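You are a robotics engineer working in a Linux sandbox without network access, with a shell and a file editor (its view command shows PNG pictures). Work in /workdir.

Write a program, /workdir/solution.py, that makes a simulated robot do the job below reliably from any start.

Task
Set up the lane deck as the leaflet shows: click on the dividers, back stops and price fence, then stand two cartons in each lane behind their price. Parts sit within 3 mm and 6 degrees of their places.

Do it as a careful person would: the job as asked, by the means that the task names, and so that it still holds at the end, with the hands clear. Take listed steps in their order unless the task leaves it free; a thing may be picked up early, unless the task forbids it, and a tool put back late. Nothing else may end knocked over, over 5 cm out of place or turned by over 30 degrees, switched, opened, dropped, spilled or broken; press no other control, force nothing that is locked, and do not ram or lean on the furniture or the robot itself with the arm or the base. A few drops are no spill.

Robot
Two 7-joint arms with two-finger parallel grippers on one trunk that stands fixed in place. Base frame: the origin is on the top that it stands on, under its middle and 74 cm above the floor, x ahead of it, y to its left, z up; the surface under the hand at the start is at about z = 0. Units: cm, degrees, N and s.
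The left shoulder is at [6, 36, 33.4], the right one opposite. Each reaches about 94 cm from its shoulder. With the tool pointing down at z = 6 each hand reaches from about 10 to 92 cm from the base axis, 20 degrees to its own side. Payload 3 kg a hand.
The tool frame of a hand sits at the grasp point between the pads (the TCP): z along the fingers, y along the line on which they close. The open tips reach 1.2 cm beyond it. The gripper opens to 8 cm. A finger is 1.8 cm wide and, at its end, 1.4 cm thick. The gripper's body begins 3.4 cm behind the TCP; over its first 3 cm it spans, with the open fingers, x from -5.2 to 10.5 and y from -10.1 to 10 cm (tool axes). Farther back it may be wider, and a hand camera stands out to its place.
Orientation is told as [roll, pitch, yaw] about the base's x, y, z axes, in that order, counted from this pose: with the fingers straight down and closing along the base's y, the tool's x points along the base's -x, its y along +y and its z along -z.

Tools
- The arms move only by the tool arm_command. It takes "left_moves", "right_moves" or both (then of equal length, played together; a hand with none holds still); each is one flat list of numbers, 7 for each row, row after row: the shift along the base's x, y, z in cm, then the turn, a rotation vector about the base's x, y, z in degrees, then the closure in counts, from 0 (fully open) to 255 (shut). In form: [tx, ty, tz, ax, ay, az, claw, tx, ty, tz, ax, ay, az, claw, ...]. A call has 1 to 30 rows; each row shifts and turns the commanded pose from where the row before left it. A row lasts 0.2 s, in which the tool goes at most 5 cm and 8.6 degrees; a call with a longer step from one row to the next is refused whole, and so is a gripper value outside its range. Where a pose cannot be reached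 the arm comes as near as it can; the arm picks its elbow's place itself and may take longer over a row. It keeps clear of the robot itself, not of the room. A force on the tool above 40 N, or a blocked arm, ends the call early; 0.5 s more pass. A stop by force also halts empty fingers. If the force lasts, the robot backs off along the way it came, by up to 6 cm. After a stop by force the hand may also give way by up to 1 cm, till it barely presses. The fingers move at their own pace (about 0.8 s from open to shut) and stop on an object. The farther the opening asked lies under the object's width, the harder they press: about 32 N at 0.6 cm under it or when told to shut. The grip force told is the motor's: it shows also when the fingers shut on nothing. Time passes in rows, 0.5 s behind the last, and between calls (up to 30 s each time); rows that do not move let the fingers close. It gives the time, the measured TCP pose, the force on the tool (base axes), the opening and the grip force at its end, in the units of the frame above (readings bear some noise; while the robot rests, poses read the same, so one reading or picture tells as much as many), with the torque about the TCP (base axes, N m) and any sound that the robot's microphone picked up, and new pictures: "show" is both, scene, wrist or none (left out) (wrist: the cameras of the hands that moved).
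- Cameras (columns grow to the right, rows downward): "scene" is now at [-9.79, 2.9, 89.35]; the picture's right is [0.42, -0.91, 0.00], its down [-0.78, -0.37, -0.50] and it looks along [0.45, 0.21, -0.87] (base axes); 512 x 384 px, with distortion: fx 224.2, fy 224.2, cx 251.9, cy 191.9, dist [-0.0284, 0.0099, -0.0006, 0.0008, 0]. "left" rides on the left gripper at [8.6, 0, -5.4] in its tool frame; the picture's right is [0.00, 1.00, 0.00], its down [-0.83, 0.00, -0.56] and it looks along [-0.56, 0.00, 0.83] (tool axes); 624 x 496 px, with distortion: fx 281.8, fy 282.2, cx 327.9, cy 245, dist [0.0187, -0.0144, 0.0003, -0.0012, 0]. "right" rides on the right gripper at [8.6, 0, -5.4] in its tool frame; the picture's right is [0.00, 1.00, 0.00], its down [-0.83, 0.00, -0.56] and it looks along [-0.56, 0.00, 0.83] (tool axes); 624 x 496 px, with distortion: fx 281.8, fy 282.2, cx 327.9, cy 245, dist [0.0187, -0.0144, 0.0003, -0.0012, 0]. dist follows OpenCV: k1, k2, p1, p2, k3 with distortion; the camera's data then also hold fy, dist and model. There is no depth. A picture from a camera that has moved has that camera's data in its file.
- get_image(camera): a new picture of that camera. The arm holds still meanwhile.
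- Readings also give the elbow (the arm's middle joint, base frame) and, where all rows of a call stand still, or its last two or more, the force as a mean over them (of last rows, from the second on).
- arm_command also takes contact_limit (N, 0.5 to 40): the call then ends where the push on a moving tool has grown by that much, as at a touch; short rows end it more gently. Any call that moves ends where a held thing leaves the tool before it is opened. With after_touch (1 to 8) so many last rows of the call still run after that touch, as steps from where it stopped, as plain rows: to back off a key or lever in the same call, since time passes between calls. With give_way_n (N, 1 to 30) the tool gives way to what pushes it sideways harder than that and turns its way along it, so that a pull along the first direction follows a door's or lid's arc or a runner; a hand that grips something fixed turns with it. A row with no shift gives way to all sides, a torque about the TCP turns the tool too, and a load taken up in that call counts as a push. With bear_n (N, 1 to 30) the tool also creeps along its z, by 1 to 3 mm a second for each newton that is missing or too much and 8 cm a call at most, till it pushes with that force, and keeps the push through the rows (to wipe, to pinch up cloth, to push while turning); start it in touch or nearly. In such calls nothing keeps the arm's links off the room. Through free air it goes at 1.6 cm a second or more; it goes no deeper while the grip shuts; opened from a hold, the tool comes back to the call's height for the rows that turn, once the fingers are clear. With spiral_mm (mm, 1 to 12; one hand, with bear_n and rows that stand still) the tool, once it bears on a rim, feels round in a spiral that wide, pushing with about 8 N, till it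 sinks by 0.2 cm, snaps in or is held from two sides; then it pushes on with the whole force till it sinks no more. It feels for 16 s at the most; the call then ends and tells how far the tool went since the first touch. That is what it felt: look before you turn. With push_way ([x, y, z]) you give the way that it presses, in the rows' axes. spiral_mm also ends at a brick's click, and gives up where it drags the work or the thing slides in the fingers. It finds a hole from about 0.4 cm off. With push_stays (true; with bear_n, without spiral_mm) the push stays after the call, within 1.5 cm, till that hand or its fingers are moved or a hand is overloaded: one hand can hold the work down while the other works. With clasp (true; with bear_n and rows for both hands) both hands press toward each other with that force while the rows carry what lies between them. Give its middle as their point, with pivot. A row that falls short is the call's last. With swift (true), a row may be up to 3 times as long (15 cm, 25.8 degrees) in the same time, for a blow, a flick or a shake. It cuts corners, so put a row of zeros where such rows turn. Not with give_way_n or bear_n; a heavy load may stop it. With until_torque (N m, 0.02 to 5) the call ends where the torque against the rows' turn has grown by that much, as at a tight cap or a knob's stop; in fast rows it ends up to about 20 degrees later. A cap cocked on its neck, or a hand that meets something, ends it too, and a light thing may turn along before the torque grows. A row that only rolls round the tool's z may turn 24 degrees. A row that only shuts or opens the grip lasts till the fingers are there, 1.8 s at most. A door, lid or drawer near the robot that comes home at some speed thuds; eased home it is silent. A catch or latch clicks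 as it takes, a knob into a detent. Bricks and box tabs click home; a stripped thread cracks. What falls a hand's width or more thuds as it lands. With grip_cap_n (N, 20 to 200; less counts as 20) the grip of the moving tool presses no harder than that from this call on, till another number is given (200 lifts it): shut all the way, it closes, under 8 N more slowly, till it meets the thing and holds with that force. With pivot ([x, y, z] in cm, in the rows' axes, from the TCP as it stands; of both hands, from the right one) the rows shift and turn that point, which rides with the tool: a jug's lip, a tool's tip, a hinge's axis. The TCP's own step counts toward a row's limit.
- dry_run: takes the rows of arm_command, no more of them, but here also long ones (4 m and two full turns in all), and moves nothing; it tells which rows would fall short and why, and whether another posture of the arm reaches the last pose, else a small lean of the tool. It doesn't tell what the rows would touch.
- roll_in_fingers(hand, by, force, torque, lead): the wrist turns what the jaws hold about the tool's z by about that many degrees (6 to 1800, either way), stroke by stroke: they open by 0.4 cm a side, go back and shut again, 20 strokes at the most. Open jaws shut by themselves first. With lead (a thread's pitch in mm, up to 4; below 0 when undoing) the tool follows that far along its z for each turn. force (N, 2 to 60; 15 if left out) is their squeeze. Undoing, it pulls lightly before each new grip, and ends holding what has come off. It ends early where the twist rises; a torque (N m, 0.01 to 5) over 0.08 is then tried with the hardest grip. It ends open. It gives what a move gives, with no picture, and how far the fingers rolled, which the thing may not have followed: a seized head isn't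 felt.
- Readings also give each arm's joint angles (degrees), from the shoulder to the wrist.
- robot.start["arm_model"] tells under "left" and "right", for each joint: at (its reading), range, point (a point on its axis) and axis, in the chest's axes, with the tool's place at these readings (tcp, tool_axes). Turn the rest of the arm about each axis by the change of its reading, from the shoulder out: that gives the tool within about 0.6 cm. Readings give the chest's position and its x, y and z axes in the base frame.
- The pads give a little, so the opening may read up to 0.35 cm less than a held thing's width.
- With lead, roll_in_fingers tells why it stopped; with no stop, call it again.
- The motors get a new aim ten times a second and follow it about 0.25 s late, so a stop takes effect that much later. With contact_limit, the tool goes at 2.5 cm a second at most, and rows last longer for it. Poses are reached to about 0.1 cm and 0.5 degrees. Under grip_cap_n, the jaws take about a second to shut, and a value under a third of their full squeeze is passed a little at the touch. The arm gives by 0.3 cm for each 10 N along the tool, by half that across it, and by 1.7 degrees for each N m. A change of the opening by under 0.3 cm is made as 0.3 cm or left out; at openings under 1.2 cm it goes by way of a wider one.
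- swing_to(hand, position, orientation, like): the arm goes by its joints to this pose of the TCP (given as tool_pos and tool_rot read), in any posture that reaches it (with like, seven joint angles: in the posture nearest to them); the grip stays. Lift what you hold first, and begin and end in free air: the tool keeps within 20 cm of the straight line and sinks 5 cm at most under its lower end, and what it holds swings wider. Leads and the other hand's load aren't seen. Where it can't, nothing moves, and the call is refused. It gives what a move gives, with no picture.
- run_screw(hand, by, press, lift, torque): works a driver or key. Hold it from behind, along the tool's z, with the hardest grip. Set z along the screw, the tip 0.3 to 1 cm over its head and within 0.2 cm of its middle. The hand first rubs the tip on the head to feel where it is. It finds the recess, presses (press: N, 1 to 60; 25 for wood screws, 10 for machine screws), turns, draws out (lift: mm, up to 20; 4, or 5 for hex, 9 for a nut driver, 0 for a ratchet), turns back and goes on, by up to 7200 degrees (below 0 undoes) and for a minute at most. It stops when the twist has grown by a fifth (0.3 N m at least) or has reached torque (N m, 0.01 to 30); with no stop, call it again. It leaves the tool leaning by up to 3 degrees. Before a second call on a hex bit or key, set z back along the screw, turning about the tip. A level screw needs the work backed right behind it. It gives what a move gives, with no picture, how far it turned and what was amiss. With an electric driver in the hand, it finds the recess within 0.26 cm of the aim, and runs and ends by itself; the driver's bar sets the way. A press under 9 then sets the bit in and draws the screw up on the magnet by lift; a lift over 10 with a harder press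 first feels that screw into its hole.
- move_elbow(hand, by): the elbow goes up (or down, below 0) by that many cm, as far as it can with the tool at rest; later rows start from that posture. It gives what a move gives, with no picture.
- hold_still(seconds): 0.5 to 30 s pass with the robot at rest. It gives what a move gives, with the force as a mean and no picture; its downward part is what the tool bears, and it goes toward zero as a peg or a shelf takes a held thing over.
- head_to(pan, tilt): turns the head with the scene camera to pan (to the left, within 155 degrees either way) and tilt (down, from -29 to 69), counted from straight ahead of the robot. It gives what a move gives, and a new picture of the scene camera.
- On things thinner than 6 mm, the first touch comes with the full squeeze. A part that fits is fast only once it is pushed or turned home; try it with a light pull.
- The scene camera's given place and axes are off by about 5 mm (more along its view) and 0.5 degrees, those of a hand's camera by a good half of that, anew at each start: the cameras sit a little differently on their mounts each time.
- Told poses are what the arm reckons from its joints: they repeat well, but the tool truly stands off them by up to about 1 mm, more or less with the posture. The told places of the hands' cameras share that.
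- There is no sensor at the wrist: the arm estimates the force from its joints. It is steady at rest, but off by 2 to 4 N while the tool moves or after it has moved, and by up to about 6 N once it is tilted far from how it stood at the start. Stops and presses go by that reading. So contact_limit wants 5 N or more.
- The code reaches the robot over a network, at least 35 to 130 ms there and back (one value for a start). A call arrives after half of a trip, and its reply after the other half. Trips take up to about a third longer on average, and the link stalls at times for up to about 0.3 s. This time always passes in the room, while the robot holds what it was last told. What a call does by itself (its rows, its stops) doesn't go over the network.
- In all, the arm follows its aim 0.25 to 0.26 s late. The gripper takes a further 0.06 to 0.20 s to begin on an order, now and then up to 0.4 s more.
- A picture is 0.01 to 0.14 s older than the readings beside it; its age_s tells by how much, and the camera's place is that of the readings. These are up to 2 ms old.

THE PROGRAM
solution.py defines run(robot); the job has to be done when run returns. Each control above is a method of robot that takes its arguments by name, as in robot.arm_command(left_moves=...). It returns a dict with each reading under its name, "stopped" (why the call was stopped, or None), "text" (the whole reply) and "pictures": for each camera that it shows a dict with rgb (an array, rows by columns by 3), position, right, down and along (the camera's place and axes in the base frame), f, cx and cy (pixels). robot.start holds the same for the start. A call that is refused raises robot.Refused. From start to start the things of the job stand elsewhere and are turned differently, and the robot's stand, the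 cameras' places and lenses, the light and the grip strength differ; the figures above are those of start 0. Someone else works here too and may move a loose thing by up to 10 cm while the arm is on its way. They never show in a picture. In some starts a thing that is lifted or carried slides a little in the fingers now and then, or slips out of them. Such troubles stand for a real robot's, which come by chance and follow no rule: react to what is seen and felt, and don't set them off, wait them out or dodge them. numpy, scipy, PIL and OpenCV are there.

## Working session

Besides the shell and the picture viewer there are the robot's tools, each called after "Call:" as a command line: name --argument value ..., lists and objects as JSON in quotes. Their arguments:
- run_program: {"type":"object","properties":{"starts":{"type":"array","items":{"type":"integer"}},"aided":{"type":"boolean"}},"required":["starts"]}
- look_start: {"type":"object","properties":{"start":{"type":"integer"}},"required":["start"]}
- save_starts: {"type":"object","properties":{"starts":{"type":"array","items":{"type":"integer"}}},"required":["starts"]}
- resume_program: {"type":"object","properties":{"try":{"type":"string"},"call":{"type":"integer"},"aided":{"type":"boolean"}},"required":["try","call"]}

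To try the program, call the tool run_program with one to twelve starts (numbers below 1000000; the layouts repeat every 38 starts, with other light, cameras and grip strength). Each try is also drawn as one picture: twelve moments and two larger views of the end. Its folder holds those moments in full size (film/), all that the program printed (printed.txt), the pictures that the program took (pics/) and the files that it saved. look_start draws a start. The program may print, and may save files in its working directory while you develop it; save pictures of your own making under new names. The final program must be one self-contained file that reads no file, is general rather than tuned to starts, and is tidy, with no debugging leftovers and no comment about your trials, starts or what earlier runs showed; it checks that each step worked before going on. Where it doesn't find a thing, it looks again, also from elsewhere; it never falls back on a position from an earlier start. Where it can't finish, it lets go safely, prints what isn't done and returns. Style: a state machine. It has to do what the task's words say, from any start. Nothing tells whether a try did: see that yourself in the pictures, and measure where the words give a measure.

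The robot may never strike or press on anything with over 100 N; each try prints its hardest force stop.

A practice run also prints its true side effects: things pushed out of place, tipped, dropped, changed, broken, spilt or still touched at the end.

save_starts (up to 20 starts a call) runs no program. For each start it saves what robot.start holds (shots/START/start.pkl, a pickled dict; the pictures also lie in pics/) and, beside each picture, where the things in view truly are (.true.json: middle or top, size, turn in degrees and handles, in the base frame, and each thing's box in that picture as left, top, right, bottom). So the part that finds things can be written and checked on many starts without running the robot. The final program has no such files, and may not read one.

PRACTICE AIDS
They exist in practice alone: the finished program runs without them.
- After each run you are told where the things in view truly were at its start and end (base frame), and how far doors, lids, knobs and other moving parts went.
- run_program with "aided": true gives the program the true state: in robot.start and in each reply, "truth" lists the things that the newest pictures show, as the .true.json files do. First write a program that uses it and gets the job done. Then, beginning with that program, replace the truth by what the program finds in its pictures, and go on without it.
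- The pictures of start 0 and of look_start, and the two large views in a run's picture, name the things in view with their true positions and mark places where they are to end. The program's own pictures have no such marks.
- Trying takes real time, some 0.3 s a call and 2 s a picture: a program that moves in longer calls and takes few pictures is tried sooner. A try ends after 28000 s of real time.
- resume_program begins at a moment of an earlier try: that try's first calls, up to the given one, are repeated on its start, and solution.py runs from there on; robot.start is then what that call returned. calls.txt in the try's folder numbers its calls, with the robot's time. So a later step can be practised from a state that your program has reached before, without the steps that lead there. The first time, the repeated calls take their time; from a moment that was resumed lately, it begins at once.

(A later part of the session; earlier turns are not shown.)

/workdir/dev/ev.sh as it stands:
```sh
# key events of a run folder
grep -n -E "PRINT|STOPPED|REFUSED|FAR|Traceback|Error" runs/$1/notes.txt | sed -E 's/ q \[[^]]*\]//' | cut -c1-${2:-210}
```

```bash
cd /workdir && cat src/d_arm.py; sed -n 560,660p runs/030_start32/notes.txt | cut -c1-330
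```

```text
# ---------------------------------------------------------------------------------------- the arms

TOOL_DOWN = np.diag([-1.0, 1.0, -1.0, 1.0])
CAMERA_ON_TOOL = pose((8.6, 0, -5.4), unit(np.array([[0, 1, 0], [-0.83, 0, -0.56], [-0.56, 0, 0.83]])).T)
FULL_OPENING = 8.0
HAND_BODY = np.array([
    box(-2.1, 2.1, -10.4, 10.4, -10.3, -3.3),       # palm
    box(-5.4, 3.3, -2.0, 2.0, -10.3, -4.2),         # block beside the palm
    box(7.3, 11.5, -2.4, 2.4, -8.5, -4.4),          # camera
    box(2.0, 8.0, -1.2, 1.2, -10.3, -6.0),          # its stalk
    box(-5.5, 5.5, -5.5, 5.5, -29.0, -10.3)])       # flange and wrist


def finger_boxes(opening):
    half = opening / 2
    return np.array([box(-wide, wide, side * (half + inner), side * (half + outer), *span)
                     for side in (1, -1)
                     for wide, inner, outer, span in ((0.9, 0.0, 1.45, (0.0, 1.25)), (1.0, 0.0, 1.85, (-1.0, 0.0)),
                                                      (1.1, 0.1, 2.6, (-3.4, -1.0)))])


def hand_boxes(opening):
    return np.concatenate([finger_boxes(opening), HAND_BODY])


def tool_pose(position, roll_pitch_yaw):
    return pose(position, Rotation.from_euler('xyz', roll_pitch_yaw, degrees=True).as_matrix()) @ TOOL_DOWN


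def yaw_and_lean(tools):
    """Splits tool orientations into a turn about the vertical and a lean (rotation vector) before it."""
    quaternion = Rotation.from_matrix((tools @ TOOL_DOWN)[..., :3, :3]).as_quat()
    yaw = 2 * np.degrees(np.arctan2(quaternion[..., 2], quaternion[..., 3]))
    upright = Rotation.from_rotvec(np.multiply.outer(yaw, (0, 0, 1)), degrees=True)
    return yaw, (upright.inv() * Rotation.from_quat(quaternion)).as_rotvec(degrees=True)


class Chain:
    """The kinematics of one arm."""

    def __init__(self, model, start):
        chest = pose(start['chest position'], np.array(start['chest axes']).T)
        self.zero, self.limits = np.array(model['at']), np.array(model['range'])
        self.points = moved(chest, model['point'])
        self.axes = unit(np.array(model['axis']) @ chest[:3, :3].T)
        self.tool = chest @ pose(model['tcp'], np.array(model['tool_axes']).T)
        self.shoulder = self.points[0]
        self.sense = np.sign(self.axes[0, 2])

    def forward(self, joints):
        """The tool's pose and the joints' points and axes, for rows of joint angles."""
        angles = np.radians(joints - self.zero)[..., None, None]
        turn, place = np.eye(3), np.zeros((len(joints), 3))
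        points, axes = [], []
        for index, (point, axis) in enumerate(zip(self.points, self.axes)):
            cross = np.cross(np.eye(3), axis)
            points.append(place + turn @ point)
            turn = turn @ (np.eye(3) + np.sin(angles[:, index]) * cross + (1 - np.cos(angles[:, index])) * (cross @ cross))
            place = points[-1] - turn @ point
            axes.append(turn @ axis)
        frames = np.tile(np.eye(4), (len(joints), 1, 1))
        frames[:, :3, :3], frames[:, :3, 3] = turn, place
        return frames @ self.tool, np.stack(points, 1), np.stack(axes, 1)

    def bearing(self, tools):
        """The direction from the shoulder to the wrist."""
        wrist = tools[..., :3, 3] - 20 * tools[..., :3, 2] - self.shoulder
        return np.degrees(np.arctan2(wrist[..., 1], wrist[..., 0]))

    def solve(self, tools, seeds=None):
        """Joint angles with the elbow up for these poses, and the strain of each (inf: out of reach)."""
        tools = np.asarray(tools)
        low, high = self.limits[:, 0] + 4, self.limits[:, 1] - (4, 4, 4, 2, 4, 4, 4)
        if seeds is None:
            bearing = self.bearing(tools)
            seeds = np.tile([0.0, 15, 0, 120, 0, 45, 0], (len(tools), 1))
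            seeds[:, 0] = self.sense * bearing
            seeds[:, 6] = wrap(self.sense * (bearing - yaw_and_lean(tools)[0]), self.limits[6].mean())
        joints = np.clip(seeds, low, high)
        for iteration in range(36):
            reached, points, axes = self.forward(joints)
            turn = Rotation.from_matrix(tools[:, :3, :3] @ reached[:, :3, :3].transpose(0, 2, 1)).as_rotvec()
            error = np.c_[tools[:, :3, 3] - reached[:, :3, 3], 20 * turn]
            jacobian = np.concatenate([np.cross(axes, reached[:, None, :3, 3] - points), 20 * axes], 2)
            jacobian = np.radians(jacobian.transpose(0, 2, 1))
            pull = 0.5 * (np.clip(joints, low + 6, high - 6) - joints)
            pull[:, 2] -= 0.08 * joints[:, 2]
            pull *= iteration < 30
            rest = error[..., None] - jacobian @ pull[..., None]
            gram = jacobian @ jacobian.transpose(0, 2, 1) + 3e-4 * np.eye(6)
            step = pull + (jacobian.transpose(0, 2, 1) @ np.linalg.solve(gram, rest))[..., 0]
            joints = np.clip(joints + step / np.maximum(1, np.abs(step).max(1, keepdims=True) / 15), low, high)
        margin = np.minimum(joints - low, high - joints)
        margin[:, 3] = np.minimum(2 * margin[:, 3], joints[:, 3] - 35)
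        drop = np.maximum(0, self.shoulder[2] + 12 - points[:, 3, 2])
        strain = (np.maximum(0, 1 - margin / 20) ** 2).sum(1) * 3 + (joints[:, 2] / 45) ** 2 + (drop / 8) ** 2
        return joints, np.where((np.linalg.norm(error, axis=1) < 0.05) & (margin[:, 3] >= 0), strain, np.inf)

    def link_boxes(self, joints):
        """Boxes round the upper arm, the forearm and the wrist."""
        _, points, axes = self.forward(joints)
        wrist_end = points[:, 6] + axes[:, 6] * ((points[:, 5] - points[:, 6]) * axes[:, 6]).sum(1, keepdims=True)
        links = ((points[:, 1], points[:, 3], axes[:, 3], 8.0), (points[:, 3], points[:, 4], axes[:, 3], 8.5),
                 (points[:, 5], wrist_end, axes[:, 5], 6.0))
        boxes = np.tile(np.eye(4), (len(joints), len(links), 1, 1))
        for index, (first, second, across, radius) in enumerate(links):
            along = unit(second - first)
            columns = ((second - first) / 2 + 5.5 * along, radius * across, radius * np.cross(along, across))
            boxes[:, index, :3] = np.stack(columns + ((first + second) / 2,), axis=2)
        return boxes

    def sweep(self, first, second, first_joints, second_joints, pace=3.8):
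        """Poses from one to the other, round the shoulder and the way that the wrist can turn."""
        ends = np.array([first, second])
        yaw, lean = yaw_and_lean(ends)
        yaw = wrap(yaw, self.bearing(ends) - self.sense * np.array([first_joints[6], second_joints[6]]))
        way = np.linspace(*ends[:, :3, 3], 400) - self.shoulder
        radius = np.hypot(way[:, :1], way[:, 1:2])
        way[:, :2] *= np.maximum(1, np.linspace(*np.minimum(radius[[0, -1]], 38), 400) / radius)
        gone = np.r_[0, np.cumsum(np.linalg.norm(np.diff(way, axis=0), axis=1) + 1e-9)]
        turns = np.c_[yaw, lean]
        count = math.ceil(max(gone[-1] / pace, np.linalg.norm(turns[1] - turns[0]) / 7.5, 1))
        places = np.transpose([np.interp(np.linspace(0, gone[-1], count + 1), gone, column) for column in way.T])
        return [shift(*self.shoulder + place) @ spin(z=turn[0]) @ spin(*turn[1:]) @ TOOL_DOWN
                for place, turn in zip(places, np.linspace(*turns, count + 1))][1:]


def raised(frame, height):
    return shift(z=height) @ frame


def line(first, second, pace=3.8):
    """Poses on the straight way from one to the other, one for each row."""
    step = step_between(first, second)
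    length, angle = apart(first, second)
    count = math.ceil(max(length / pace, angle / (2 * pace)) - 1e-3)
    return [pose(first[:3, 3] + share * step[:3], (spin(*share * step[3:]) @ first)[:3, :3])
            for share in np.linspace(0, 1, count + 1)[1:]]


class Arm:
    """One arm with its gripper and its camera."""

    def __init__(self, robot, name, readings):
        self.robot, self.name, self.readings = robot, name, readings
        self.chain = Chain(robot.start['arm_model'][name], robot.start)
        self.side = np.sign(self.chain.shoulder[1])
        self.rest = tool_pose(self.chain.shoulder + (6, 54 * self.side, 6), (0, 0, 70 * self.side))
        self.ready = tool_pose(self.chain.shoulder + (42, -8 * self.side, 10), (0, 0, 0))
        self.aim, self.claw, self.halted, self.last_sound = self.tool, 0, False, None
        self.mount, self.table = np.eye(4), None
        self.partner, self.waiting, self.pops = None, False, []

    def read(self, what):
        return np.array(self.readings[f'{self.name}_{what}'], float)

    @property
    def tool(self):
        return tool_pose(self.read('tool_pos'), self.read('tool_rot'))

    @property
    def joints(self):
        return self.read('joint angles')

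    @property
    def opening(self):
        return float(self.read('gripper_width'))

    @property
    def parked(self):
        return apart(self.tool, self.rest)[0] < 5

    def boxes(self):
        return np.concatenate([self.tool @ hand_boxes(self.opening), self.chain.link_boxes(self.joints[None])[0]])

    def hand_as_thing(self):
        return Thing(Kind('hand', Shape(*(moved(part, CUBE) for part in hand_boxes(self.opening))), PALE, [], False, 1), self.tool)

    @property
    def keep_out(self):
        """The room that the other arm takes up while it waits in a handover."""
        return list(self.partner.boxes()) if self.partner.waiting else []

    @property
    def drift(self):
        """How far the joints stand off the posture with the elbow over the hand."""
        joints, strain = self.chain.solve([self.tool])
        return self.joints - joints[0] if np.isfinite(strain[0]) else np.zeros(7)

    def rows(self, path):
        return [value for a, b in zip([self.aim, *path], path) for value in (*step_between(a, b).tolist(), self.claw)]

    def send(self, path, **options):
        """Sends one row for each pose; notes a snap, and where the hand was when a part clicked earlier popped off."""
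        reply = self.robot.arm_command(**{f'{self.name}_moves': self.rows(path)}, **options)
        self.readings.update(reply)
        fell_short = 'out of reach' in reply['text'] and np.greater(apart(self.tool, path[-1]), (0.3, 2)).any()
        self.halted = bool(reply['stopped']) or fell_short
        for sound in re.findall(r'\b(snap|pop)', str(reply.get('heard'))):
            if sound == 'pop' and self.last_sound != 'snap':
                self.pops += [part for tool in (self.aim, *path) for part in tool @ hand_boxes(self.opening)]
            self.last_sound = sound
        self.aim = self.tool if self.halted else path[-1]

    def follow(self, path, **options):
        """Goes along the poses through free air; false if the arm was halted on the way."""
        for at in range(0, len(path), 30):
            self.send(path[at:at + 30], **options)
            if self.halted:
                return False
            # What the arm stands off its aim is made up for in the next rows; small misses would only make it hunt.
            distance, angle = apart(self.aim, self.tool)
            if distance < 0.5 and angle < 1.0 or at + 30 >= len(path):
                self.aim = pose((self.tool if distance > 0.07 else self.aim)[:3, 3], (self.tool if angle > 0.55 else self.aim)[:3, :3])
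        return True

    def go(self, target, pace=3.8, **options):
        return self.follow(line(self.aim, target, pace), **options)

    def can_follow(self, path):
        corners = np.unique(np.linspace(0, len(path) - 1, 30).round().astype(int))
        try:
            reply = self.robot.dry_run(**{f'{self.name}_moves': self.rows([path[at] for at in corners])})
        except self.robot.Refused:
            return False
        return 'every row is in reach' in reply['text']

    def set_opening(self, opening):
        """Sets the opening that the fingers go to with the next rows."""
        self.claw = int(np.clip(round(255 * (1 - opening / FULL_OPENING)), 0, 255))

    def move_fingers(self, opening):
        self.set_opening(opening)
        self.send([self.aim])

    def press(self):
        """From a light touch, pushes down harder and harder till a snap is heard, giving way to the sides."""
        for depth in (0.8, 0.16, 0.16, 0.16, 0.16):
            aside = 0.012 * self.read('ft_force')[:2] * (depth < 0.8)
            self.send(line(self.aim, shift(*aside, -depth) @ self.aim, 0.16))
            if self.last_sound == 'snap' or self.halted or self.read('ft_force')[2] > 25:
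                break
        self.ease()

    def feel_round(self):
        """Bears down in a spiral till the load sinks in."""
        self.send([self.aim] * 3, bear_n=20, spiral_mm=4, push_way=[0, 0, -1])
        self.aim = self.tool
        self.ease()

    def ease(self):
        """Takes the downward push off the tool."""
        self.send([raised(self.aim, self.tool[2, 3] - self.aim[2, 3])])

    def raise_elbow(self):
        """Brings the elbow back over the hand, with the tool at rest."""
        sag = self.chain.forward(self.joints[None] - self.drift)[1][0, 3, 2] - self.read('elbow')[2]
        if sag > 2:
            self.readings.update(self.robot.move_elbow(hand=self.name, by=sag))

    def untwist(self):
        """Swings the joints to their plain posture; this takes free air all round the hand."""
        if np.abs(self.drift).max() > 15:
            try:
                self.readings.update(self.robot.swing_to(
                    hand=self.name, position=self.read('tool_pos').tolist(), orientation=self.read('tool_rot').tolist(),
                    like=(self.joints - self.drift).tolist()))
                self.aim = self.tool
            except self.robot.Refused:
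                print(f'the {self.name} arm keeps its posture')

    def picture(self, deck):
        picture = self.robot.get_image(camera=self.name)['pictures'][self.name]
        view = View(picture, self.mount, self.tool @ hand_boxes(self.opening)[:7])
        if self.table is not None:
            classify(view, self.table, deck)
        return view
   agree update price fence [25.71 -3.87  3.1 ] 0.91 1.86 at place
   agree update divider [ 33.28 -11.59   3.4 ] 0.77 2.20 at place
   agree update divider [ 33.26 -19.29   3.4 ] 0.49 3.96 at place
   agree update divider [33.35 11.51  3.4 ] 0.92 0.62 at place
   agree update divider [33.31 -3.89  3.4 ] 0.81 1.35 at place
   agree update divider [33.33  3.81  3.4 ] 0.82 0.85 at place
STATE choose 17
  #342 arm_c right rows=30 t=557.2 [15.45, -83.6, 37.94] [0.1, -0.2, -48.2] F [-0.4, -0.3, 0.1] w 7.99 e 65.49 q [-37, -16, -39, 125, -11, 68, -22]
  #343 arm_c right rows=3 t=558.4 [12.04, -90.02, 39.4] [-0.2, -0.1, -70.0] F [-0.3, 1.1, -1.7] w 7.99 e 65.39 q [-39, -4, -43, 113, -3, 70, -11]
  #344 swing right rows=0 t=560.4 [12.04, -90.03, 39.41] [-0.1, 0.0, -70.0] F [-1.8, -0.2, -0.7] w 7.99 e 65.4 q [-78, -3, -5, 113, 0, 70, -13]
  PLAN Handover left rose soap carton [ 36.38 -25.43   2.18] -> None [44.82 12.   15.83] grip [-1.4  0.   0.9] 5.5 z [1. 0. 0.] cost 8.7 cpu 2.6
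STATE approach 
  #347 arm_c left rows=30 t=567.4 [33.76, -3.05, 18.01] [8.1, 4.2, -6.1] F [-0.9, -2.1, 1.3] w 6.77 e 61.99 q [-51, -21, 106, 133, 23, 52, 32]
  #348 arm_c left rows=9 t=569.8 [39.5, -27.96, 8.17] [9.4, 5.0, -23.5] F [-0.2, -3.9, 2.3] w 6.77 e 41.59 q [-90, -64, 137, 68, 36, 72, 24]
  #349 move_ left rows=0 t=571.0 [39.57, -27.95, 8.1] [9.5, 5.0, -23.6] F [0.3, -1.8, 1.0] w 6.77 e 43.42 q [-99, -59, 153, 68, 20, 68, 30]
  #350 picture 63 left
    TRUTH approach rose soap carton off(tool) [-0.18 -0.1  -0.05] tilt 86 yaw -114.0 mine 4.2 FAR
   agree approach rose soap carton [ 41.89 -39.13   4.25] 0.86 0.11 
   agree approach air freshener carton [ 25.79 -33.83   3.99] 0.28 0.03 
   agree approach moth ball carton [ 31.9  -29.79   3.7 ] 0.59 0.80 
   agree approach rose soap carton [ 36.35 -25.49   2.18] 0.95 1.00 
  #351 arm_c left rows=2 t=572.7 [39.5, -27.63, 6.18] [9.5, 5.1, -23.6] F [0.7, -1.3, 1.7] w 6.77 e 42.49 q [-98, -61, 151, 69, 23, 66, 29]
  #352 arm_c left rows=6 t=574.5 [39.43, -27.1, 3.22] [9.5, 5.1, -23.6] F [0.0, -1.1, 2.9] w 6.77 e 40.1 q [-92, -66, 142, 69, 34, 66, 24]
STATE grip 
  #353 arm_c left rows=1 t=576.1 [39.43, -27.1, 3.24] [9.5, 5.0, -23.6] F [0.0, -1.0, 3.0] w 5.47 e 40.1 q [-92, -66, 142, 69, 34, 66, 24]
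STATE carry 
  #354 arm_c left rows=30 t=583.0 [42.71, 7.27, 18.24] [39.7, 89.0, -122.4] F [4.0, -3.2, -0.6] w 5.47 e 56.38 q [-53, -37, 117, 146, -83, 58, -16]
  #355 arm_c left rows=4 t=584.3 [43.33, 11.95, 16.4] [-179.6, 79.0, 0.5] F [4.5, -0.9, -0.5] w 5.47 e 50.39 q [-53, -50, 122, 154, -103, 62, 13]
  #356 move_ left rows=0 t=586.2 [43.25, 11.95, 16.45] [-179.7, 79.0, 0.5] F [3.7, -1.4, -0.4] w 5.47 e 58.99 q [-100, -24, 160, 156, -118, 93, 3]
STATE aim 
  #357 picture 64 left
    TRUTH aim rose soap carton off(tool) [-0.43 -0.16  0.06] tilt 9 yaw 90.0 mine -89.9 FAR
  AIM rose soap carton slide [-0.39 -0.05 -0.25  0.01 -1.82 -0.09] deck [0. 0. 0. 0. 0. 0.]
STATE take_over 
  #360 arm_c right rows=30 t=594.5 [38.59, -1.24, 29.87] [-0.3, -18.3, 151.0] F [-2.0, -1.8, -0.6] w 6.77 e 65.7 q [7, -8, 33, 131, 24, 65, -123]
  #361 arm_c right rows=5 t=596.0 [42.61, 11.94, 27.4] [0.1, -20.6, -179.6] F [-2.4, -0.8, -0.7] w 6.77 e 59.31 q [16, 25, 37, 98, 2, 75, -129]
  #362 picture 65 right
  #363 arm_c right rows=2 t=600.0 [43.01, 12.18, 25.47] [0.0, -20.6, -179.7] F [-0.8, -1.1, 0.8] w 6.77 e 58.61 q [17, 27, 36, 98, 1, 73, -129]
  #364 arm_c right rows=6 t=601.8 [43.51, 12.25, 22.54] [0.0, -20.6, -179.7] F [-1.3, -0.8, -1.0] w 6.77 e 57.6 q [18, 29, 35, 99, -1, 70, -129]
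  #365 arm_c right rows=1 t=603.4 [43.51, 12.17, 22.51] [0.2, -21.1, -179.9] F [-0.6, -2.7, 0.9] w 5.47 e 57.51 q [18, 30, 35, 99, -1, 70, -129]
  #366 arm_c left rows=1 t=604.4 [43.28, 11.92, 16.4] [179.3, 79.0, -0.4] F [4.6, -1.3, 1.4] w 6.15 e 59.01 q [-100, -24, 160, 156, -118, 93, 3]
  #367 arm_c left rows=4 t=605.7 [38.39, 11.97, 15.48] [179.5, 79.0, -0.3] F [4.4, -0.2, 0.9] w 6.15 e 57.99 q [-81, -28, 152, 158, -106, 90, 6]
STATE reroute 18
  PLAN Move right rose soap carton [43.95 12.23 19.59] -> None [35.4 26.1  0. ] grip [-0.   -0.    7.19] 5.5 z [-0.5  -0.   -0.86] cost 2.3 cpu 0.2
STATE carry 
  #369 arm_c right rows=9 t=609.7 [40.09, 19.88, 15.57] [1.3, -26.3, 180.0] F [-0.2, 1.5, -2.0] w 5.47 e 50.79 q [27, 45, 34, 86, -3, 71, -123] STOPPED stopped in row 7 (right hand): the force on the tool passed its limit at 40 N (the readings are from after the stop) (hand on the other arm); the commanded pose is now the measur
    TEXT right joints allow a turn about the tool's z of: [260.0, -110.0] | stops so far: 1, the hardest at 40 N | stopped in row 7 (right hand): the force on the tool passed its limit at 40 N (the readings are from after the stop) (hand on the other arm); the commanded pose is now the measured one
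  #370 arm_c right rows=3 t=611.5 [40.12, 19.82, 18.61] [1.3, -26.2, 180.0] F [0.4, -0.5, -0.1] w 5.47 e 51.9 q [26, 43, 35, 85, -2, 74, -122]
PRINT rose soap carton: its way is barred
STATE reroute 19
  PLAN Move right rose soap carton [40.33 19.77 15.67] -> None [35.4 26.1  0. ] grip [-0.   -0.    7.19] 5.5 z [-0.5  -0.   -0.86] cost 1.9 cpu 0.2
STATE carry 
  #372 arm_c right rows=6 t=613.1 [38.56, 22.31, 15.36] [4.0, -27.9, 179.0] F [0.1, -2.8, 4.5] w 5.47 e 48.69 q [31, 50, 34, 79, -4, 76, -120] STOPPED stopped in row 5 (right hand): the force on the tool passed its limit at 49 N (the readings are from after the stop) (hand on the other arm); the commanded pose is now the measure
    TEXT right joints allow a turn about the tool's z of: [260.0, -110.0] | stops so far: 2, the hardest at 49 N | stopped in row 5 (right hand): the force on the tool passed its limit at 49 N (the readings are from after the stop) (hand on the other arm); the commanded pose is now the measured one
  #373 arm_c right rows=3 t=615.0 [38.57, 22.29, 18.29] [3.6, -27.8, 178.9] F [-2.3, -0.6, -1.3] w 5.47 e 49.9 q [30, 47, 35, 78, -3, 78, -119]
PRINT rose soap carton: its way is barred
STATE reroute 20
  PLAN Move right rose soap carton [38.7  22.13 15.35] -> None [48.36 14.06  0.  ] grip [-0.   -0.    7.19] 5.5 z [-0.5  -0.   -0.86] cost 3.4 cpu 0.1
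STATE carry 
  #375 arm_c right rows=18 t=620.0 [46.35, 15.17, 10.72] [2.4, -30.5, 60.0] F [-3.9, -0.1, -1.3] w 5.47 e 55.29 q [33, 34, 17, 123, -5, -5, -10] STOPPED stopped in row 18 (left hand): the force on the tool passed its limit at 46 N (the readings are from after the stop) (hand on the other arm); the commanded pose is now the measu
    TEXT right joints allow a turn about the tool's z of: [190.0, -250.0] | stops so far: 3, the hardest at 49 N | stopped in row 18 (left hand): the force on the tool passed its limit at 46 N (the readings are from after the stop) (hand on the other arm); the commanded pose is now the measured one
  #376 arm_c right rows=3 t=621.9 [46.47, 15.03, 13.66] [1.9, -30.3, 59.9] F [-1.8, -1.6, -0.9] w 5.47 e 57.1 q [32, 29, 18, 124, -4, -2, -10]
PRINT rose soap carton: its way is barred
STATE reroute 21
  PLAN Move right rose soap carton [46.4  15.07 10.72] -> None [35.4 26.1  0. ] grip [-0.   -0.    7.19] 5.5 z [-0.5  -0.   -0.86] cost 2.0 cpu 0.2
STATE carry 
  #378 arm_c right rows=16 t=626.0 [37.16, 25.38, 9.48] [-0.1, -31.0, -178.2] F [13.0, -6.6, -0.4] w 5.47 e 39.7 q [21, 71, 57, 72, -28, 76, -111]
  #379 move_ right rows=0 t=627.6 [36.99, 25.31, 9.47] [0.0, -31.5, -177.4] F [25.3, -11.1, 4.0] w 5.47 e 44.9 q [41, 56, 23, 72, 7, 73, -128]
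STATE aim 
  #380 picture 66 right
    TRUTH aim rose soap carton off(tool) [ 0.16  0.02 -0.07] tilt 1 yaw 93.0 mine -87.5 
  AIM rose soap carton slide [ 0.06 -0.05 -0.01 -0.12  0.    0.08] deck [0.02 0.03 0.   0.   0.   0.  ]
STATE stand 
  #381 arm_c right rows=4 t=629.0 [36.69, 25.41, 9.41] [-0.4, -31.5, -176.8] F [-0.4, -1.3, -0.8] w 5.47 e 45.01 q [41, 56, 23, 73, 7, 73, -128] STOPPED stopped in row 3 (right hand): the force on the tool changed by as much as was asked (hand on the other arm); the commanded pose now lies on the row's line, as far along as the 
    TEXT right joints allow a turn about the tool's z of: [260.0, -100.0] | stops so far: 3, the hardest at 49 N | stopped in row 3 (right hand): the force on the tool changed by as much as was asked (hand on the other arm); the commanded pose now lies on the row's line, as far along as the tool got
  #382 arm_c right rows=2 t=630.0 [36.31, 25.64, 9.5] [-1.0, -31.0, -178.1] F [19.0, -6.1, 0.1] w 5.47 e 45.6 q [41, 54, 23, 75, 8, 70, -127]
PRINT the rose soap carton met something
STATE reroute 22
  PLAN Move right rose soap carton [36.32 25.75  6.53] -> None [48.36 14.06  0.  ] grip [-0.05 -0.07  7.22] 5.5 z [-0.5   0.   -0.86] cost 3.3 cpu 0.1
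STATE carry 
  #384 arm_c right rows=19 t=635.5 [44.93, 15.86, 8.91] [0.6, -30.6, 64.6] F [-0.2, -1.3, -1.7] w 5.47 e 54.41 q [36, 36, 15, 123, -9, -7, -9] STOPPED stopped in row 18 (right hand): the force on the tool passed its limit at 40 N (the readings are from after the stop) (hand on the other arm); the commanded pose is now the measur
    TEXT right joints allow a turn about the tool's z of: [70.0, -250.0] | stops so far: 4, the hardest at 49 N | stopped in row 18 (right hand): the force on the tool passed its limit at 40 N (the readings are from after the stop) (hand on the other arm); the commanded pose is now the measured one
  #385 arm_c right rows=3 t=637.3 [44.98, 15.91, 11.97] [0.5, -30.6, 64.5] F [-2.5, -1.0, -2.0] w 5.47 e 56.11 q [34, 32, 17, 124, -9, -4, -9]
PRINT rose soap carton: its way is barred
STATE reroute 23
STATE put_down 
  #386 arm_c right rows=16 t=640.2 [44.99, 15.85, 9.38] [1.2, -30.6, 64.5] F [1.9, -0.4, -2.8] w 5.47 e 54.6 q [34, 36, 17, 123, -10, -6, -10] STOPPED stopped in row 12 (right hand): the force on the tool changed by as much as was asked (hand on the other arm); the commanded pose now lies on the row's line, as far along as the t
    TEXT right joints allow a turn about the tool's z of: [200.0, -250.0] | stops so far: 4, the hardest at 49 N | stopped in row 12 (right hand): the force on the tool changed by as much as was asked (hand on the other arm); the commanded pose now lies on the row's line, as far along as the tool got
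  #387 arm_c right rows=1 t=641.2 [44.96, 15.89, 9.47] [0.6, -30.9, 64.5] F [0.5, -1.0, -3.2] w 6.19 e 54.68 q [35, 35, 16, 123, -9, -7, -9]
  #388 arm_c right rows=4 t=642.5 [45.01, 15.78, 14.47] [0.6, -30.8, 64.3] F [-0.5, -0.1, -2.6] w 6.19 e 57.52 q [31, 28, 20, 125, -9, -2, -9]
PRINT rose soap carton: it was put down where it hung
STATE search_near 
  #390 arm_c right rows=30 t=649.3 [16.36, -76.01, 36.16] [0.0, -3.5, -53.3] F [-0.2, 0.5, 0.3] w 7.99 e 64.19 q [-43, -31, -29, 142, -15, 63, -10]
  #391 arm_c right rows=4 t=650.7 [12.14, -90.06, 39.37] [0.3, 0.2, -69.8] F [-1.4, -1.0, 0.1] w 7.99 e 65.29 q [-43, -4, -40, 112, -2, 70, -12]
  #392 swing right rows=0 t=652.6 [12.17, -90.05, 39.38] [0.1, 0.0, -69.7] F [0.6, -1.9, -0.3] w 7.99 e 65.41 q [-70, -3, -13, 113, 0, 70, -13]
  #394 arm_c left rows=30 t=659.3 [46.56, 31.59, 39.85] [-4.6, 0.9, -3.3] F [-0.2, -1.5, 0.9] w 7.99 e 60.79 q [-118, 42, 133, 134, -25, 77, 26]
  #395 arm_c left rows=1 t=660.0 [47.03, 32.09, 40.77] [-5.5, -2.6, 3.0] F [-0.9, -2.2, 1.3] w 7.99 e 60.49 q [-120, 43, 135, 136, -26, 74, 32]
  #396 move_ left rows=0 t=661.7 [47.0, 32.03, 40.69] [-5.5, -2.6, 2.9] F [-0.5, -1.0, 1.8] w 7.99 e 64.68 q [-156, 30, 162, 137, -4, 68, 12]
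  #397 swing left rows=0 t=667.2 [47.0, 32.02, 40.66] [-5.3, -2.6, 3.1] F [0.1, -2.0, 3.1] w 7.99 e 65.09 q [3, -28, 1, 137, 6, 68, 4]
  #399 arm_c left rows=6 t=669.2 [48.3, 15.88, 26.89] [-0.3, 20.0, -0.4] F [-1.0, -3.6, 3.6] w 7.99 e 64.79 q [10, 1, 12, 124, 8, 73, 19]
  #400 picture 67 left
```

```bash
cd /workdir && sed -n 525,560p runs/030_start32/notes.txt | grep -v "agree" | cut -c1-260; grep -n "#34[56]\|#368" runs/030_start32/notes.txt | cut -c1-400; sed -n 344,347p runs/030_start32/calls.txt | cut -c1-200;  sed -n 366,371p runs/030_start32/calls.txt | cut -c1-200; cat dev/hooks.py
```

```text
  #320 arm_c right rows=3 t=515.9 [42.16, -31.26, 10.21] [-0.2, -0.2, 75.4] F [0.1, -0.6, 0.1] w 4.18 e 65.02 q [11, 0, -3, 163, 0, 17, -68]
  #321 arm_c right rows=6 t=517.7 [42.19, -31.27, 7.17] [-0.2, -0.2, 75.3] F [-0.1, -0.8, -0.5] w 4.18 e 63.8 q [11, 7, -3, 162, 2, 11, -70]
STATE grip 
  #322 arm_c right rows=1 t=518.6 [42.19, -31.27, 7.17] [-0.2, -0.2, 75.4] F [0.4, -0.5, -0.2] w 2.79 e 63.8 q [11, 7, -3, 162, 2, 11, -70]
STATE carry 
  #323 arm_c right rows=25 t=521.4 [40.4, -22.91, 18.13] [-0.5, -0.2, 78.2] F [-0.7, -0.5, -1.1] w 0.0 e 66.11 q [17, -15, 4, 162, 2, 33, -59] HEARD thud STOPPED stopped in row 10 (right hand): the held thing left the tool; the commanded pose is now the measur
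    TEXT right joints allow a turn about the tool's z of: [220.0, -160.0] | heard: thud | stopped in row 10 (right hand): the held thing left the tool; the commanded pose is now the measured one
STATE dropped 
  #324 arm_c right rows=1 t=522.5 [40.41, -22.9, 18.15] [-0.5, -0.3, 78.2] F [-0.9, 0.0, -0.9] w 3.5 e 66.11 q [17, -15, 4, 162, 2, 33, -59]
  #325 arm_c right rows=4 t=523.9 [40.35, -22.91, 23.14] [-0.5, -0.3, 78.3] F [-2.4, -0.6, -1.7] w 3.5 e 65.69 q [18, -23, 4, 159, 2, 43, -59]
PRINT rose soap carton: it slipped from the fingers
STATE search_near 
  #327 arm_c right rows=12 t=527.1 [48.77, -25.88, 25.87] [-0.1, 29.9, -0.1] F [-2.0, 0.5, -1.3] w 7.99 e 64.31 q [3, 4, 8, 122, 5, 83, 9]
  #328 picture 58 right
  #330 arm_c right rows=13 t=530.7 [41.03, -24.44, 21.21] [0.1, 4.8, -90.0] F [-0.1, -1.1, -0.7] w 7.99 e 65.6 q [-2, -22, 21, 160, 19, 40, 93]
  #331 picture 59 right
  #333 arm_c right rows=11 t=533.9 [39.6, -25.63, 21.19] [0.1, 5.0, -9.8] F [-0.5, -1.0, -0.8] w 7.99 e 65.79 q [9, -21, 8, 160, 7, 46, 21]
  #334 picture 60 right
  #336 arm_c right rows=11 t=537.0 [39.34, -30.55, 20.62] [0.0, -5.0, 70.0] F [-0.7, -0.1, -1.0] w 7.99 e 65.19 q [20, -27, -14, 167, -3, 37, -60]
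  #337 picture 61 right
  #339 arm_c right rows=11 t=540.2 [45.23, -28.31, 20.62] [0.1, -4.9, 149.9] F [-0.7, -0.3, 0.4] w 7.99 e 65.81 q [37, -13, -28, 152, -4, 44, -136]
  #340 picture 62 right
344 560.4 s swing_to
345 560.6 s dry_run
346 560.9 s dry_run
347 567.4 s arm_command
366 604.4 s arm_command
367 605.7 s arm_command
368 607.8 s dry_run
369 609.7 s arm_command
370 611.5 s arm_command
371 611.7 s dry_run


# ======== development hooks (never part of the final file)
import pickle as _pk, builtins as _b, time as _t, traceback as _tb
np.set_printoptions(suppress=True, linewidth=250, precision=2)
_notes = open('notes.txt', 'w'); _msgs = []; _pics = []; _states = []
def note(*a): _b.print(*a, file=_notes, flush=True)
def print(*a): note('PRINT', *a); _msgs.append(' '.join(map(str, a)))
class _Spy:
    def __init__(s, r): s._r = r; s.start = r.start; s.Refused = r.Refused; s.n = 0; s.job = None
    def __getattr__(s, name):
        f = getattr(s._r, name)
        def call(**kw):
            s.n += 1
            if s.n > 1500 or _t.process_time() > 900: raise RuntimeError('dev cap')
            try: r = f(**kw)
            except s.Refused as e: note('  #%d %s REFUSED %s' % (s.n, name, e)); raise
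            if name == 'dry_run':
                if 'every row is in reach' not in r['text']: note('  #%d dry_run %s' % (s.n, r['text'][:400].replace('\n', ' ')))
            elif name in ('get_image', 'head_to'):
                h = kw.get('camera', 'scene'); j = s.job; a = j.arms[h == 'right']; p = dict(r['pictures'][h])
                p['rgb'] = cv2.imencode('.png', p['rgb'])[1]
                _pics.append(dict(n=s.n, name=s.state if h != 'scene' else 'scene', arm=h, pic=p, tool=a.tool, opening=a.opening, truth=r.get('truth'), mount=a.mount, table=a.table,
                                  deck=j.room and j.room.deck, things=j.room and [(t.kind.name, t.frame.copy(), t.place and t.place.name) for t in j.room.others()],
                                  move=j.move and (j.room.things.index(j.move.thing) if j.move.thing in j.room.things else -1, j.move.hold, j.move.goal, j.move.arm.name)))
                note('  #%d picture %d %s' % (s.n, len(_pics) - 1, h))
            else:
                h = kw.get('hand') or ('left' if 'left_moves' in kw else 'right')
                note('  #%d %s %s rows=%d t=%.1f' % (s.n, name[:5], h, len(kw.get(h + '_moves', [])) // 7, r['time']), r[h + '_tool_pos'], r[h + '_tool_rot'], 'F', r[h + '_ft_force'], 'w', r[h + '_gripper_width'],
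                     'e', r[h + '_elbow'][2], 'q', np.round(r[h + '_joint angles']).astype(int).tolist(), *(['HEARD', r['heard']] if r.get('heard') else []), *(['STOPPED', r['stopped']] if r['stopped'] else []))
                if 'spiral_mm' in kw or r['stopped'] or 'out of reach' in r['text']: note('    TEXT', ' | '.join(l for l in r['text'].split('\n') if not l.startswith(('left_', 'right_', 'chest', 'head', 'time'))))
            m = s.job.move
            if m and r.get('truth') and s.state in ('carry', 'aim', 'click', 'stand', 'release', 'approach', 'grip') and name != 'dry_run':
                tool = m.arm.tool
                fr = m.thing.frame if s.state in ('approach', 'grip', 'release') else tool @ inverse(m.hold); mid = moved(fr, m.thing.kind.shape.middle)
                c = [o for o in r['truth'] if m.thing.kind.name in o['name']]
                if c and name == 'get_image':
                    o = min(c, key=lambda o: np.linalg.norm(o['centre'] - mid)); d = (o['centre'] - mid) @ tool[:3, :3]
                    note('    TRUTH', s.state, m.thing.kind.name, 'off(tool)', d, 'tilt', o['tilt'], 'yaw', o['yaw'], 'mine %.1f' % wrap(np.degrees(np.arctan2(fr[1, 0], fr[0, 0])) - 90), 'FAR' if np.linalg.norm(d) > .3 or o['tilt'] > 1 else '')
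            return r
        return call
def _wrap(name):
    f = getattr(Job, name)
    def g(self):
        self.robot.state = name; t = _t.process_time(); m = self.move; before = m and m.hold
        if name in ('choose', 'reroute'): _states.append(dict(name=name, n=self.robot.n, deck=self.room.deck, clutter=self.room.clutter, readings={k: v for k, v in self.readings.items() if k not in ('pictures', 'truth')}, things=[(t.kind.name, t.frame.copy(), t.place and t.place.name) for t in self.room.others()]))
        note('STATE', name, len(_states) - 1 if name in ('choose', 'reroute') else ''); out = f(self); m = self.move
        if name in ('choose', 'reroute') and out in (self.approach, self.carry): note('  PLAN', type(m).__name__, m.arm.name, m.thing.kind.name, m.thing.middle, '->', m.place and m.place.name, m.goal[:3, 3], 'grip', m.grip.tool[:3, 3], m.grip.width, 'z', m.grip.tool[:3, 2], 'cost %.1f' % m.cost, 'cpu %.1f' % (_t.process_time() - t))
        if name == 'aim' and m.target is not None: note('  AIM', m.thing.kind.name, 'slide', step_between(inverse(before), inverse(m.hold)), 'deck', step_between(m.goal @ m.hold, m.target))
        return out
    setattr(Job, name, g)
for _n in ('clear_view locate_deck calibrate_cameras take_stock search_near search_table inspect choose approach push grip dropped carry aim click stand release take_over reroute put_down recover secure dead_end').split():
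    if hasattr(Job, _n): _wrap(_n)
_agreement = agreement
def agreement(thing, views, others):
    r = _agreement(thing, views, others); import sys
    who = sys._getframe(1).f_code.co_name
    if who in ('approach', 'aim', 'update'): note('   agree', who, thing.kind.name, thing.middle, '%.2f %.2f' % r, 'at place' if thing.place else '')
    return r
def run(robot):
    spy = _Spy(robot); job = Job(spy); spy.job = job; spy.state = ''
    try: job.run()
    except Exception: note(_tb.format_exc()); _msgs.append('CRASH ' + _tb.format_exc()[-120:])
    finally:
        _pk.dump(_pics, open('log.pkl', 'wb')); _pk.dump(_states, open('states.pkl', 'wb'))
        _b.print(' | '.join(_msgs)[-400:], 'cpu %.0f' % _t.process_time())
```

```bash
cd /workdir && cat dev/st.py; cat dev/mock.py | head -80; cat dev/sub.py; sh dev/ev.sh 030_start27 260 | grep -v "TRUTH\|changed by as much" | head -20;  sh dev/ev.sh 030_start31 260 | grep -v "TRUTH\|changed by as much" | head
```

```text
from dev.mock import *
import time
np.set_printoptions(suppress=True,linewidth=220,precision=2)
def state(run,i,start=None):
    S=L('/workdir/runs/%s/states.pkl'%run); s=S[i]
    j=job_of(s['deck'],s['things'],0); j.room.clutter=s['clutter']; j.readings.update(s['readings'])
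    for a in j.arms: a.aim=a.tool
    return j
def show(j):
    r=j.room
    for t in r.others():
        f=inverse(r.deck)@t.frame
        print('%-22s'%t.kind.name,moved(inverse(r.deck),t.middle),'base',t.middle[:2],'yaw %.0f'%np.degrees(np.arctan2(f[1,0],f[0,0])),'z',f[2,:3],t.place and t.place.name or '')
    for c in r.clutter:
        c=inverse(r.deck)@c; print('clutter',c[:3,3],np.abs(c[:3,:3]).sum(1))
def desc(m): return '%s %s %s %s -> %s %s grip %s w%.1f z%s cost %.1f'%(type(m).__name__,m.arm.name,m.thing.kind.name,m.thing.middle,m.place and m.place.name,m.goal[:3,3],m.grip.tool[:3,3],m.grip.width,m.grip.tool[:3,2],m.cost)
from dev.common import *
load_src(globals(),['a_geometry','b_deck','c_shapes','c_sight','d_arm','e_plan','f_job'])
KK={k.name:k for k in [*KINDS,LEAFLET,DECK,ARM_FOOT,HEAD_POLE]}
class Mock:
    class Refused(Exception): pass
    def __init__(s,start=0):
        s.start=L('/workdir/shots/%d/start.pkl'%start); s.rows=0
    def put(s,arm,tool,seed=None):
        q=arm.chain.solve([tool],seed)[0][0]; n=arm.name
        return {n+'_tool_pos':tool[:3,3].tolist(),n+'_tool_rot':Rotation.from_matrix((tool@TOOL_DOWN)[:3,:3]).as_euler('xyz',degrees=True).tolist(),n+'_joint angles':q.tolist(),'stopped':None,'text':''}
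    def arm_command(s,**kw):
        arm=s.job.arms['right_moves' in kw]; rows=np.reshape(kw[arm.name+'_moves'],(-1,7)); t=arm.aim
        for r in rows: t=pose(t[:3,3]+r[:3],(spin(*r[3:6])@t)[:3,:3])
        s.rows+=len(rows)
        return {**s.put(arm,t),arm.name+'_gripper_width':8*(1-rows[-1,6]/255)}
    def dry_run(s,**kw): return {'text':'every row is in reach'}
    def swing_to(s,**kw): return {}
def job_of(deck,things,start=0):
    r=Mock(start); j=Job(r); r.job=j; j.room=Room(j.arms,deck); j.steps=leaflet_steps(deck); P={p.name:p for s in j.steps for p in s}
    for n,f,pl in things:
        t=Thing(KK[n],f); t.place=P.get(pl)
        if t.kind in KINDS: j.room.things.append(t)
        elif t.kind is LEAFLET: j.room.fixtures.append(t)
    j.room.clutter=[deck@box(-30,39,-130,-52,0,20)]
    for a in j.arms: j.readings.update(r.put(a,a.rest)); a.aim=a.tool
    return j
S='src/c_sight.py'; A='src/d_arm.py'; P='src/e_plan.py'; J='src/f_job.py'; H='dev/hooks.py'; B='src/b_deck.py'; C='src/c_shapes.py'
def sub(f,a,b,n=1):
    s=open(f).read(); assert s.count(a)>=1,(f,a); open(f,'w').write(s.replace(a,b) if n==0 else s.replace(a,b,n))
def between(f,a,b,new):
    s=open(f).read(); i=s.index(a); j=s.index(b,i+1) if b else len(s); open(f,'w').write(s[:i]+new+s[j:])
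108:  #99 arm_c left rows=26 t=163.4 [38.16, 39.09, 10.06] [0.2, 15.4, 7.7] F [0.2, 0.7, -1.3] w 0.0 e 65.11 STOPPED stopped in row 13 (left hand): the held thing left the tool; the commanded pose is now the measured one
113:PRINT divider: it slipped from the fingers
353:  #228 arm_c left rows=5 t=345.1 [34.0, 24.74, 6.43] [0.0, 15.6, -89.3] F [-2.4, -0.4, 1.0] w 0.34 e 64.21 HEARD snap STOPPED stopped in row 5 (left hand): the force on the tool passed its limit at 40 N (the readings are from after the stop); the commanded
801:PRINT the lane deck is set up
185:  #142 arm_c left rows=13 t=222.9 [32.77, 34.66, 5.65] [0.1, 30.3, -1.3] F [0.9, 0.4, 0.2] w 0.0 e 63.41 STOPPED stopped in row 7 (left hand): the held thing left the tool; the commanded pose is now the measured one
190:PRINT divider: it slipped from the fingers
285:  #205 arm_c left rows=6 t=368.0 [33.26, 21.24, 6.28] [-0.1, 30.0, 0.1] F [0.1, 0.0, -0.1] w 0.0 e 62.21 STOPPED stopped in row 6 (left hand): the held thing left the tool; the commanded pose is now the measured one
290:PRINT divider: it slipped from the fingers
772:  #462 arm_c left rows=23 t=783.1 [21.33, -30.59, 11.32] [-0.1, -14.9, -145.9] F [1.2, 1.9, 2.1] w 5.35 e 52.81 STOPPED stopped in row 4 (left hand): the arm was blocked (arm near the other arm); the commanded pose is now the measured one
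775:PRINT air freshener carton: its way is barred
873:PRINT the lane deck is set up
```

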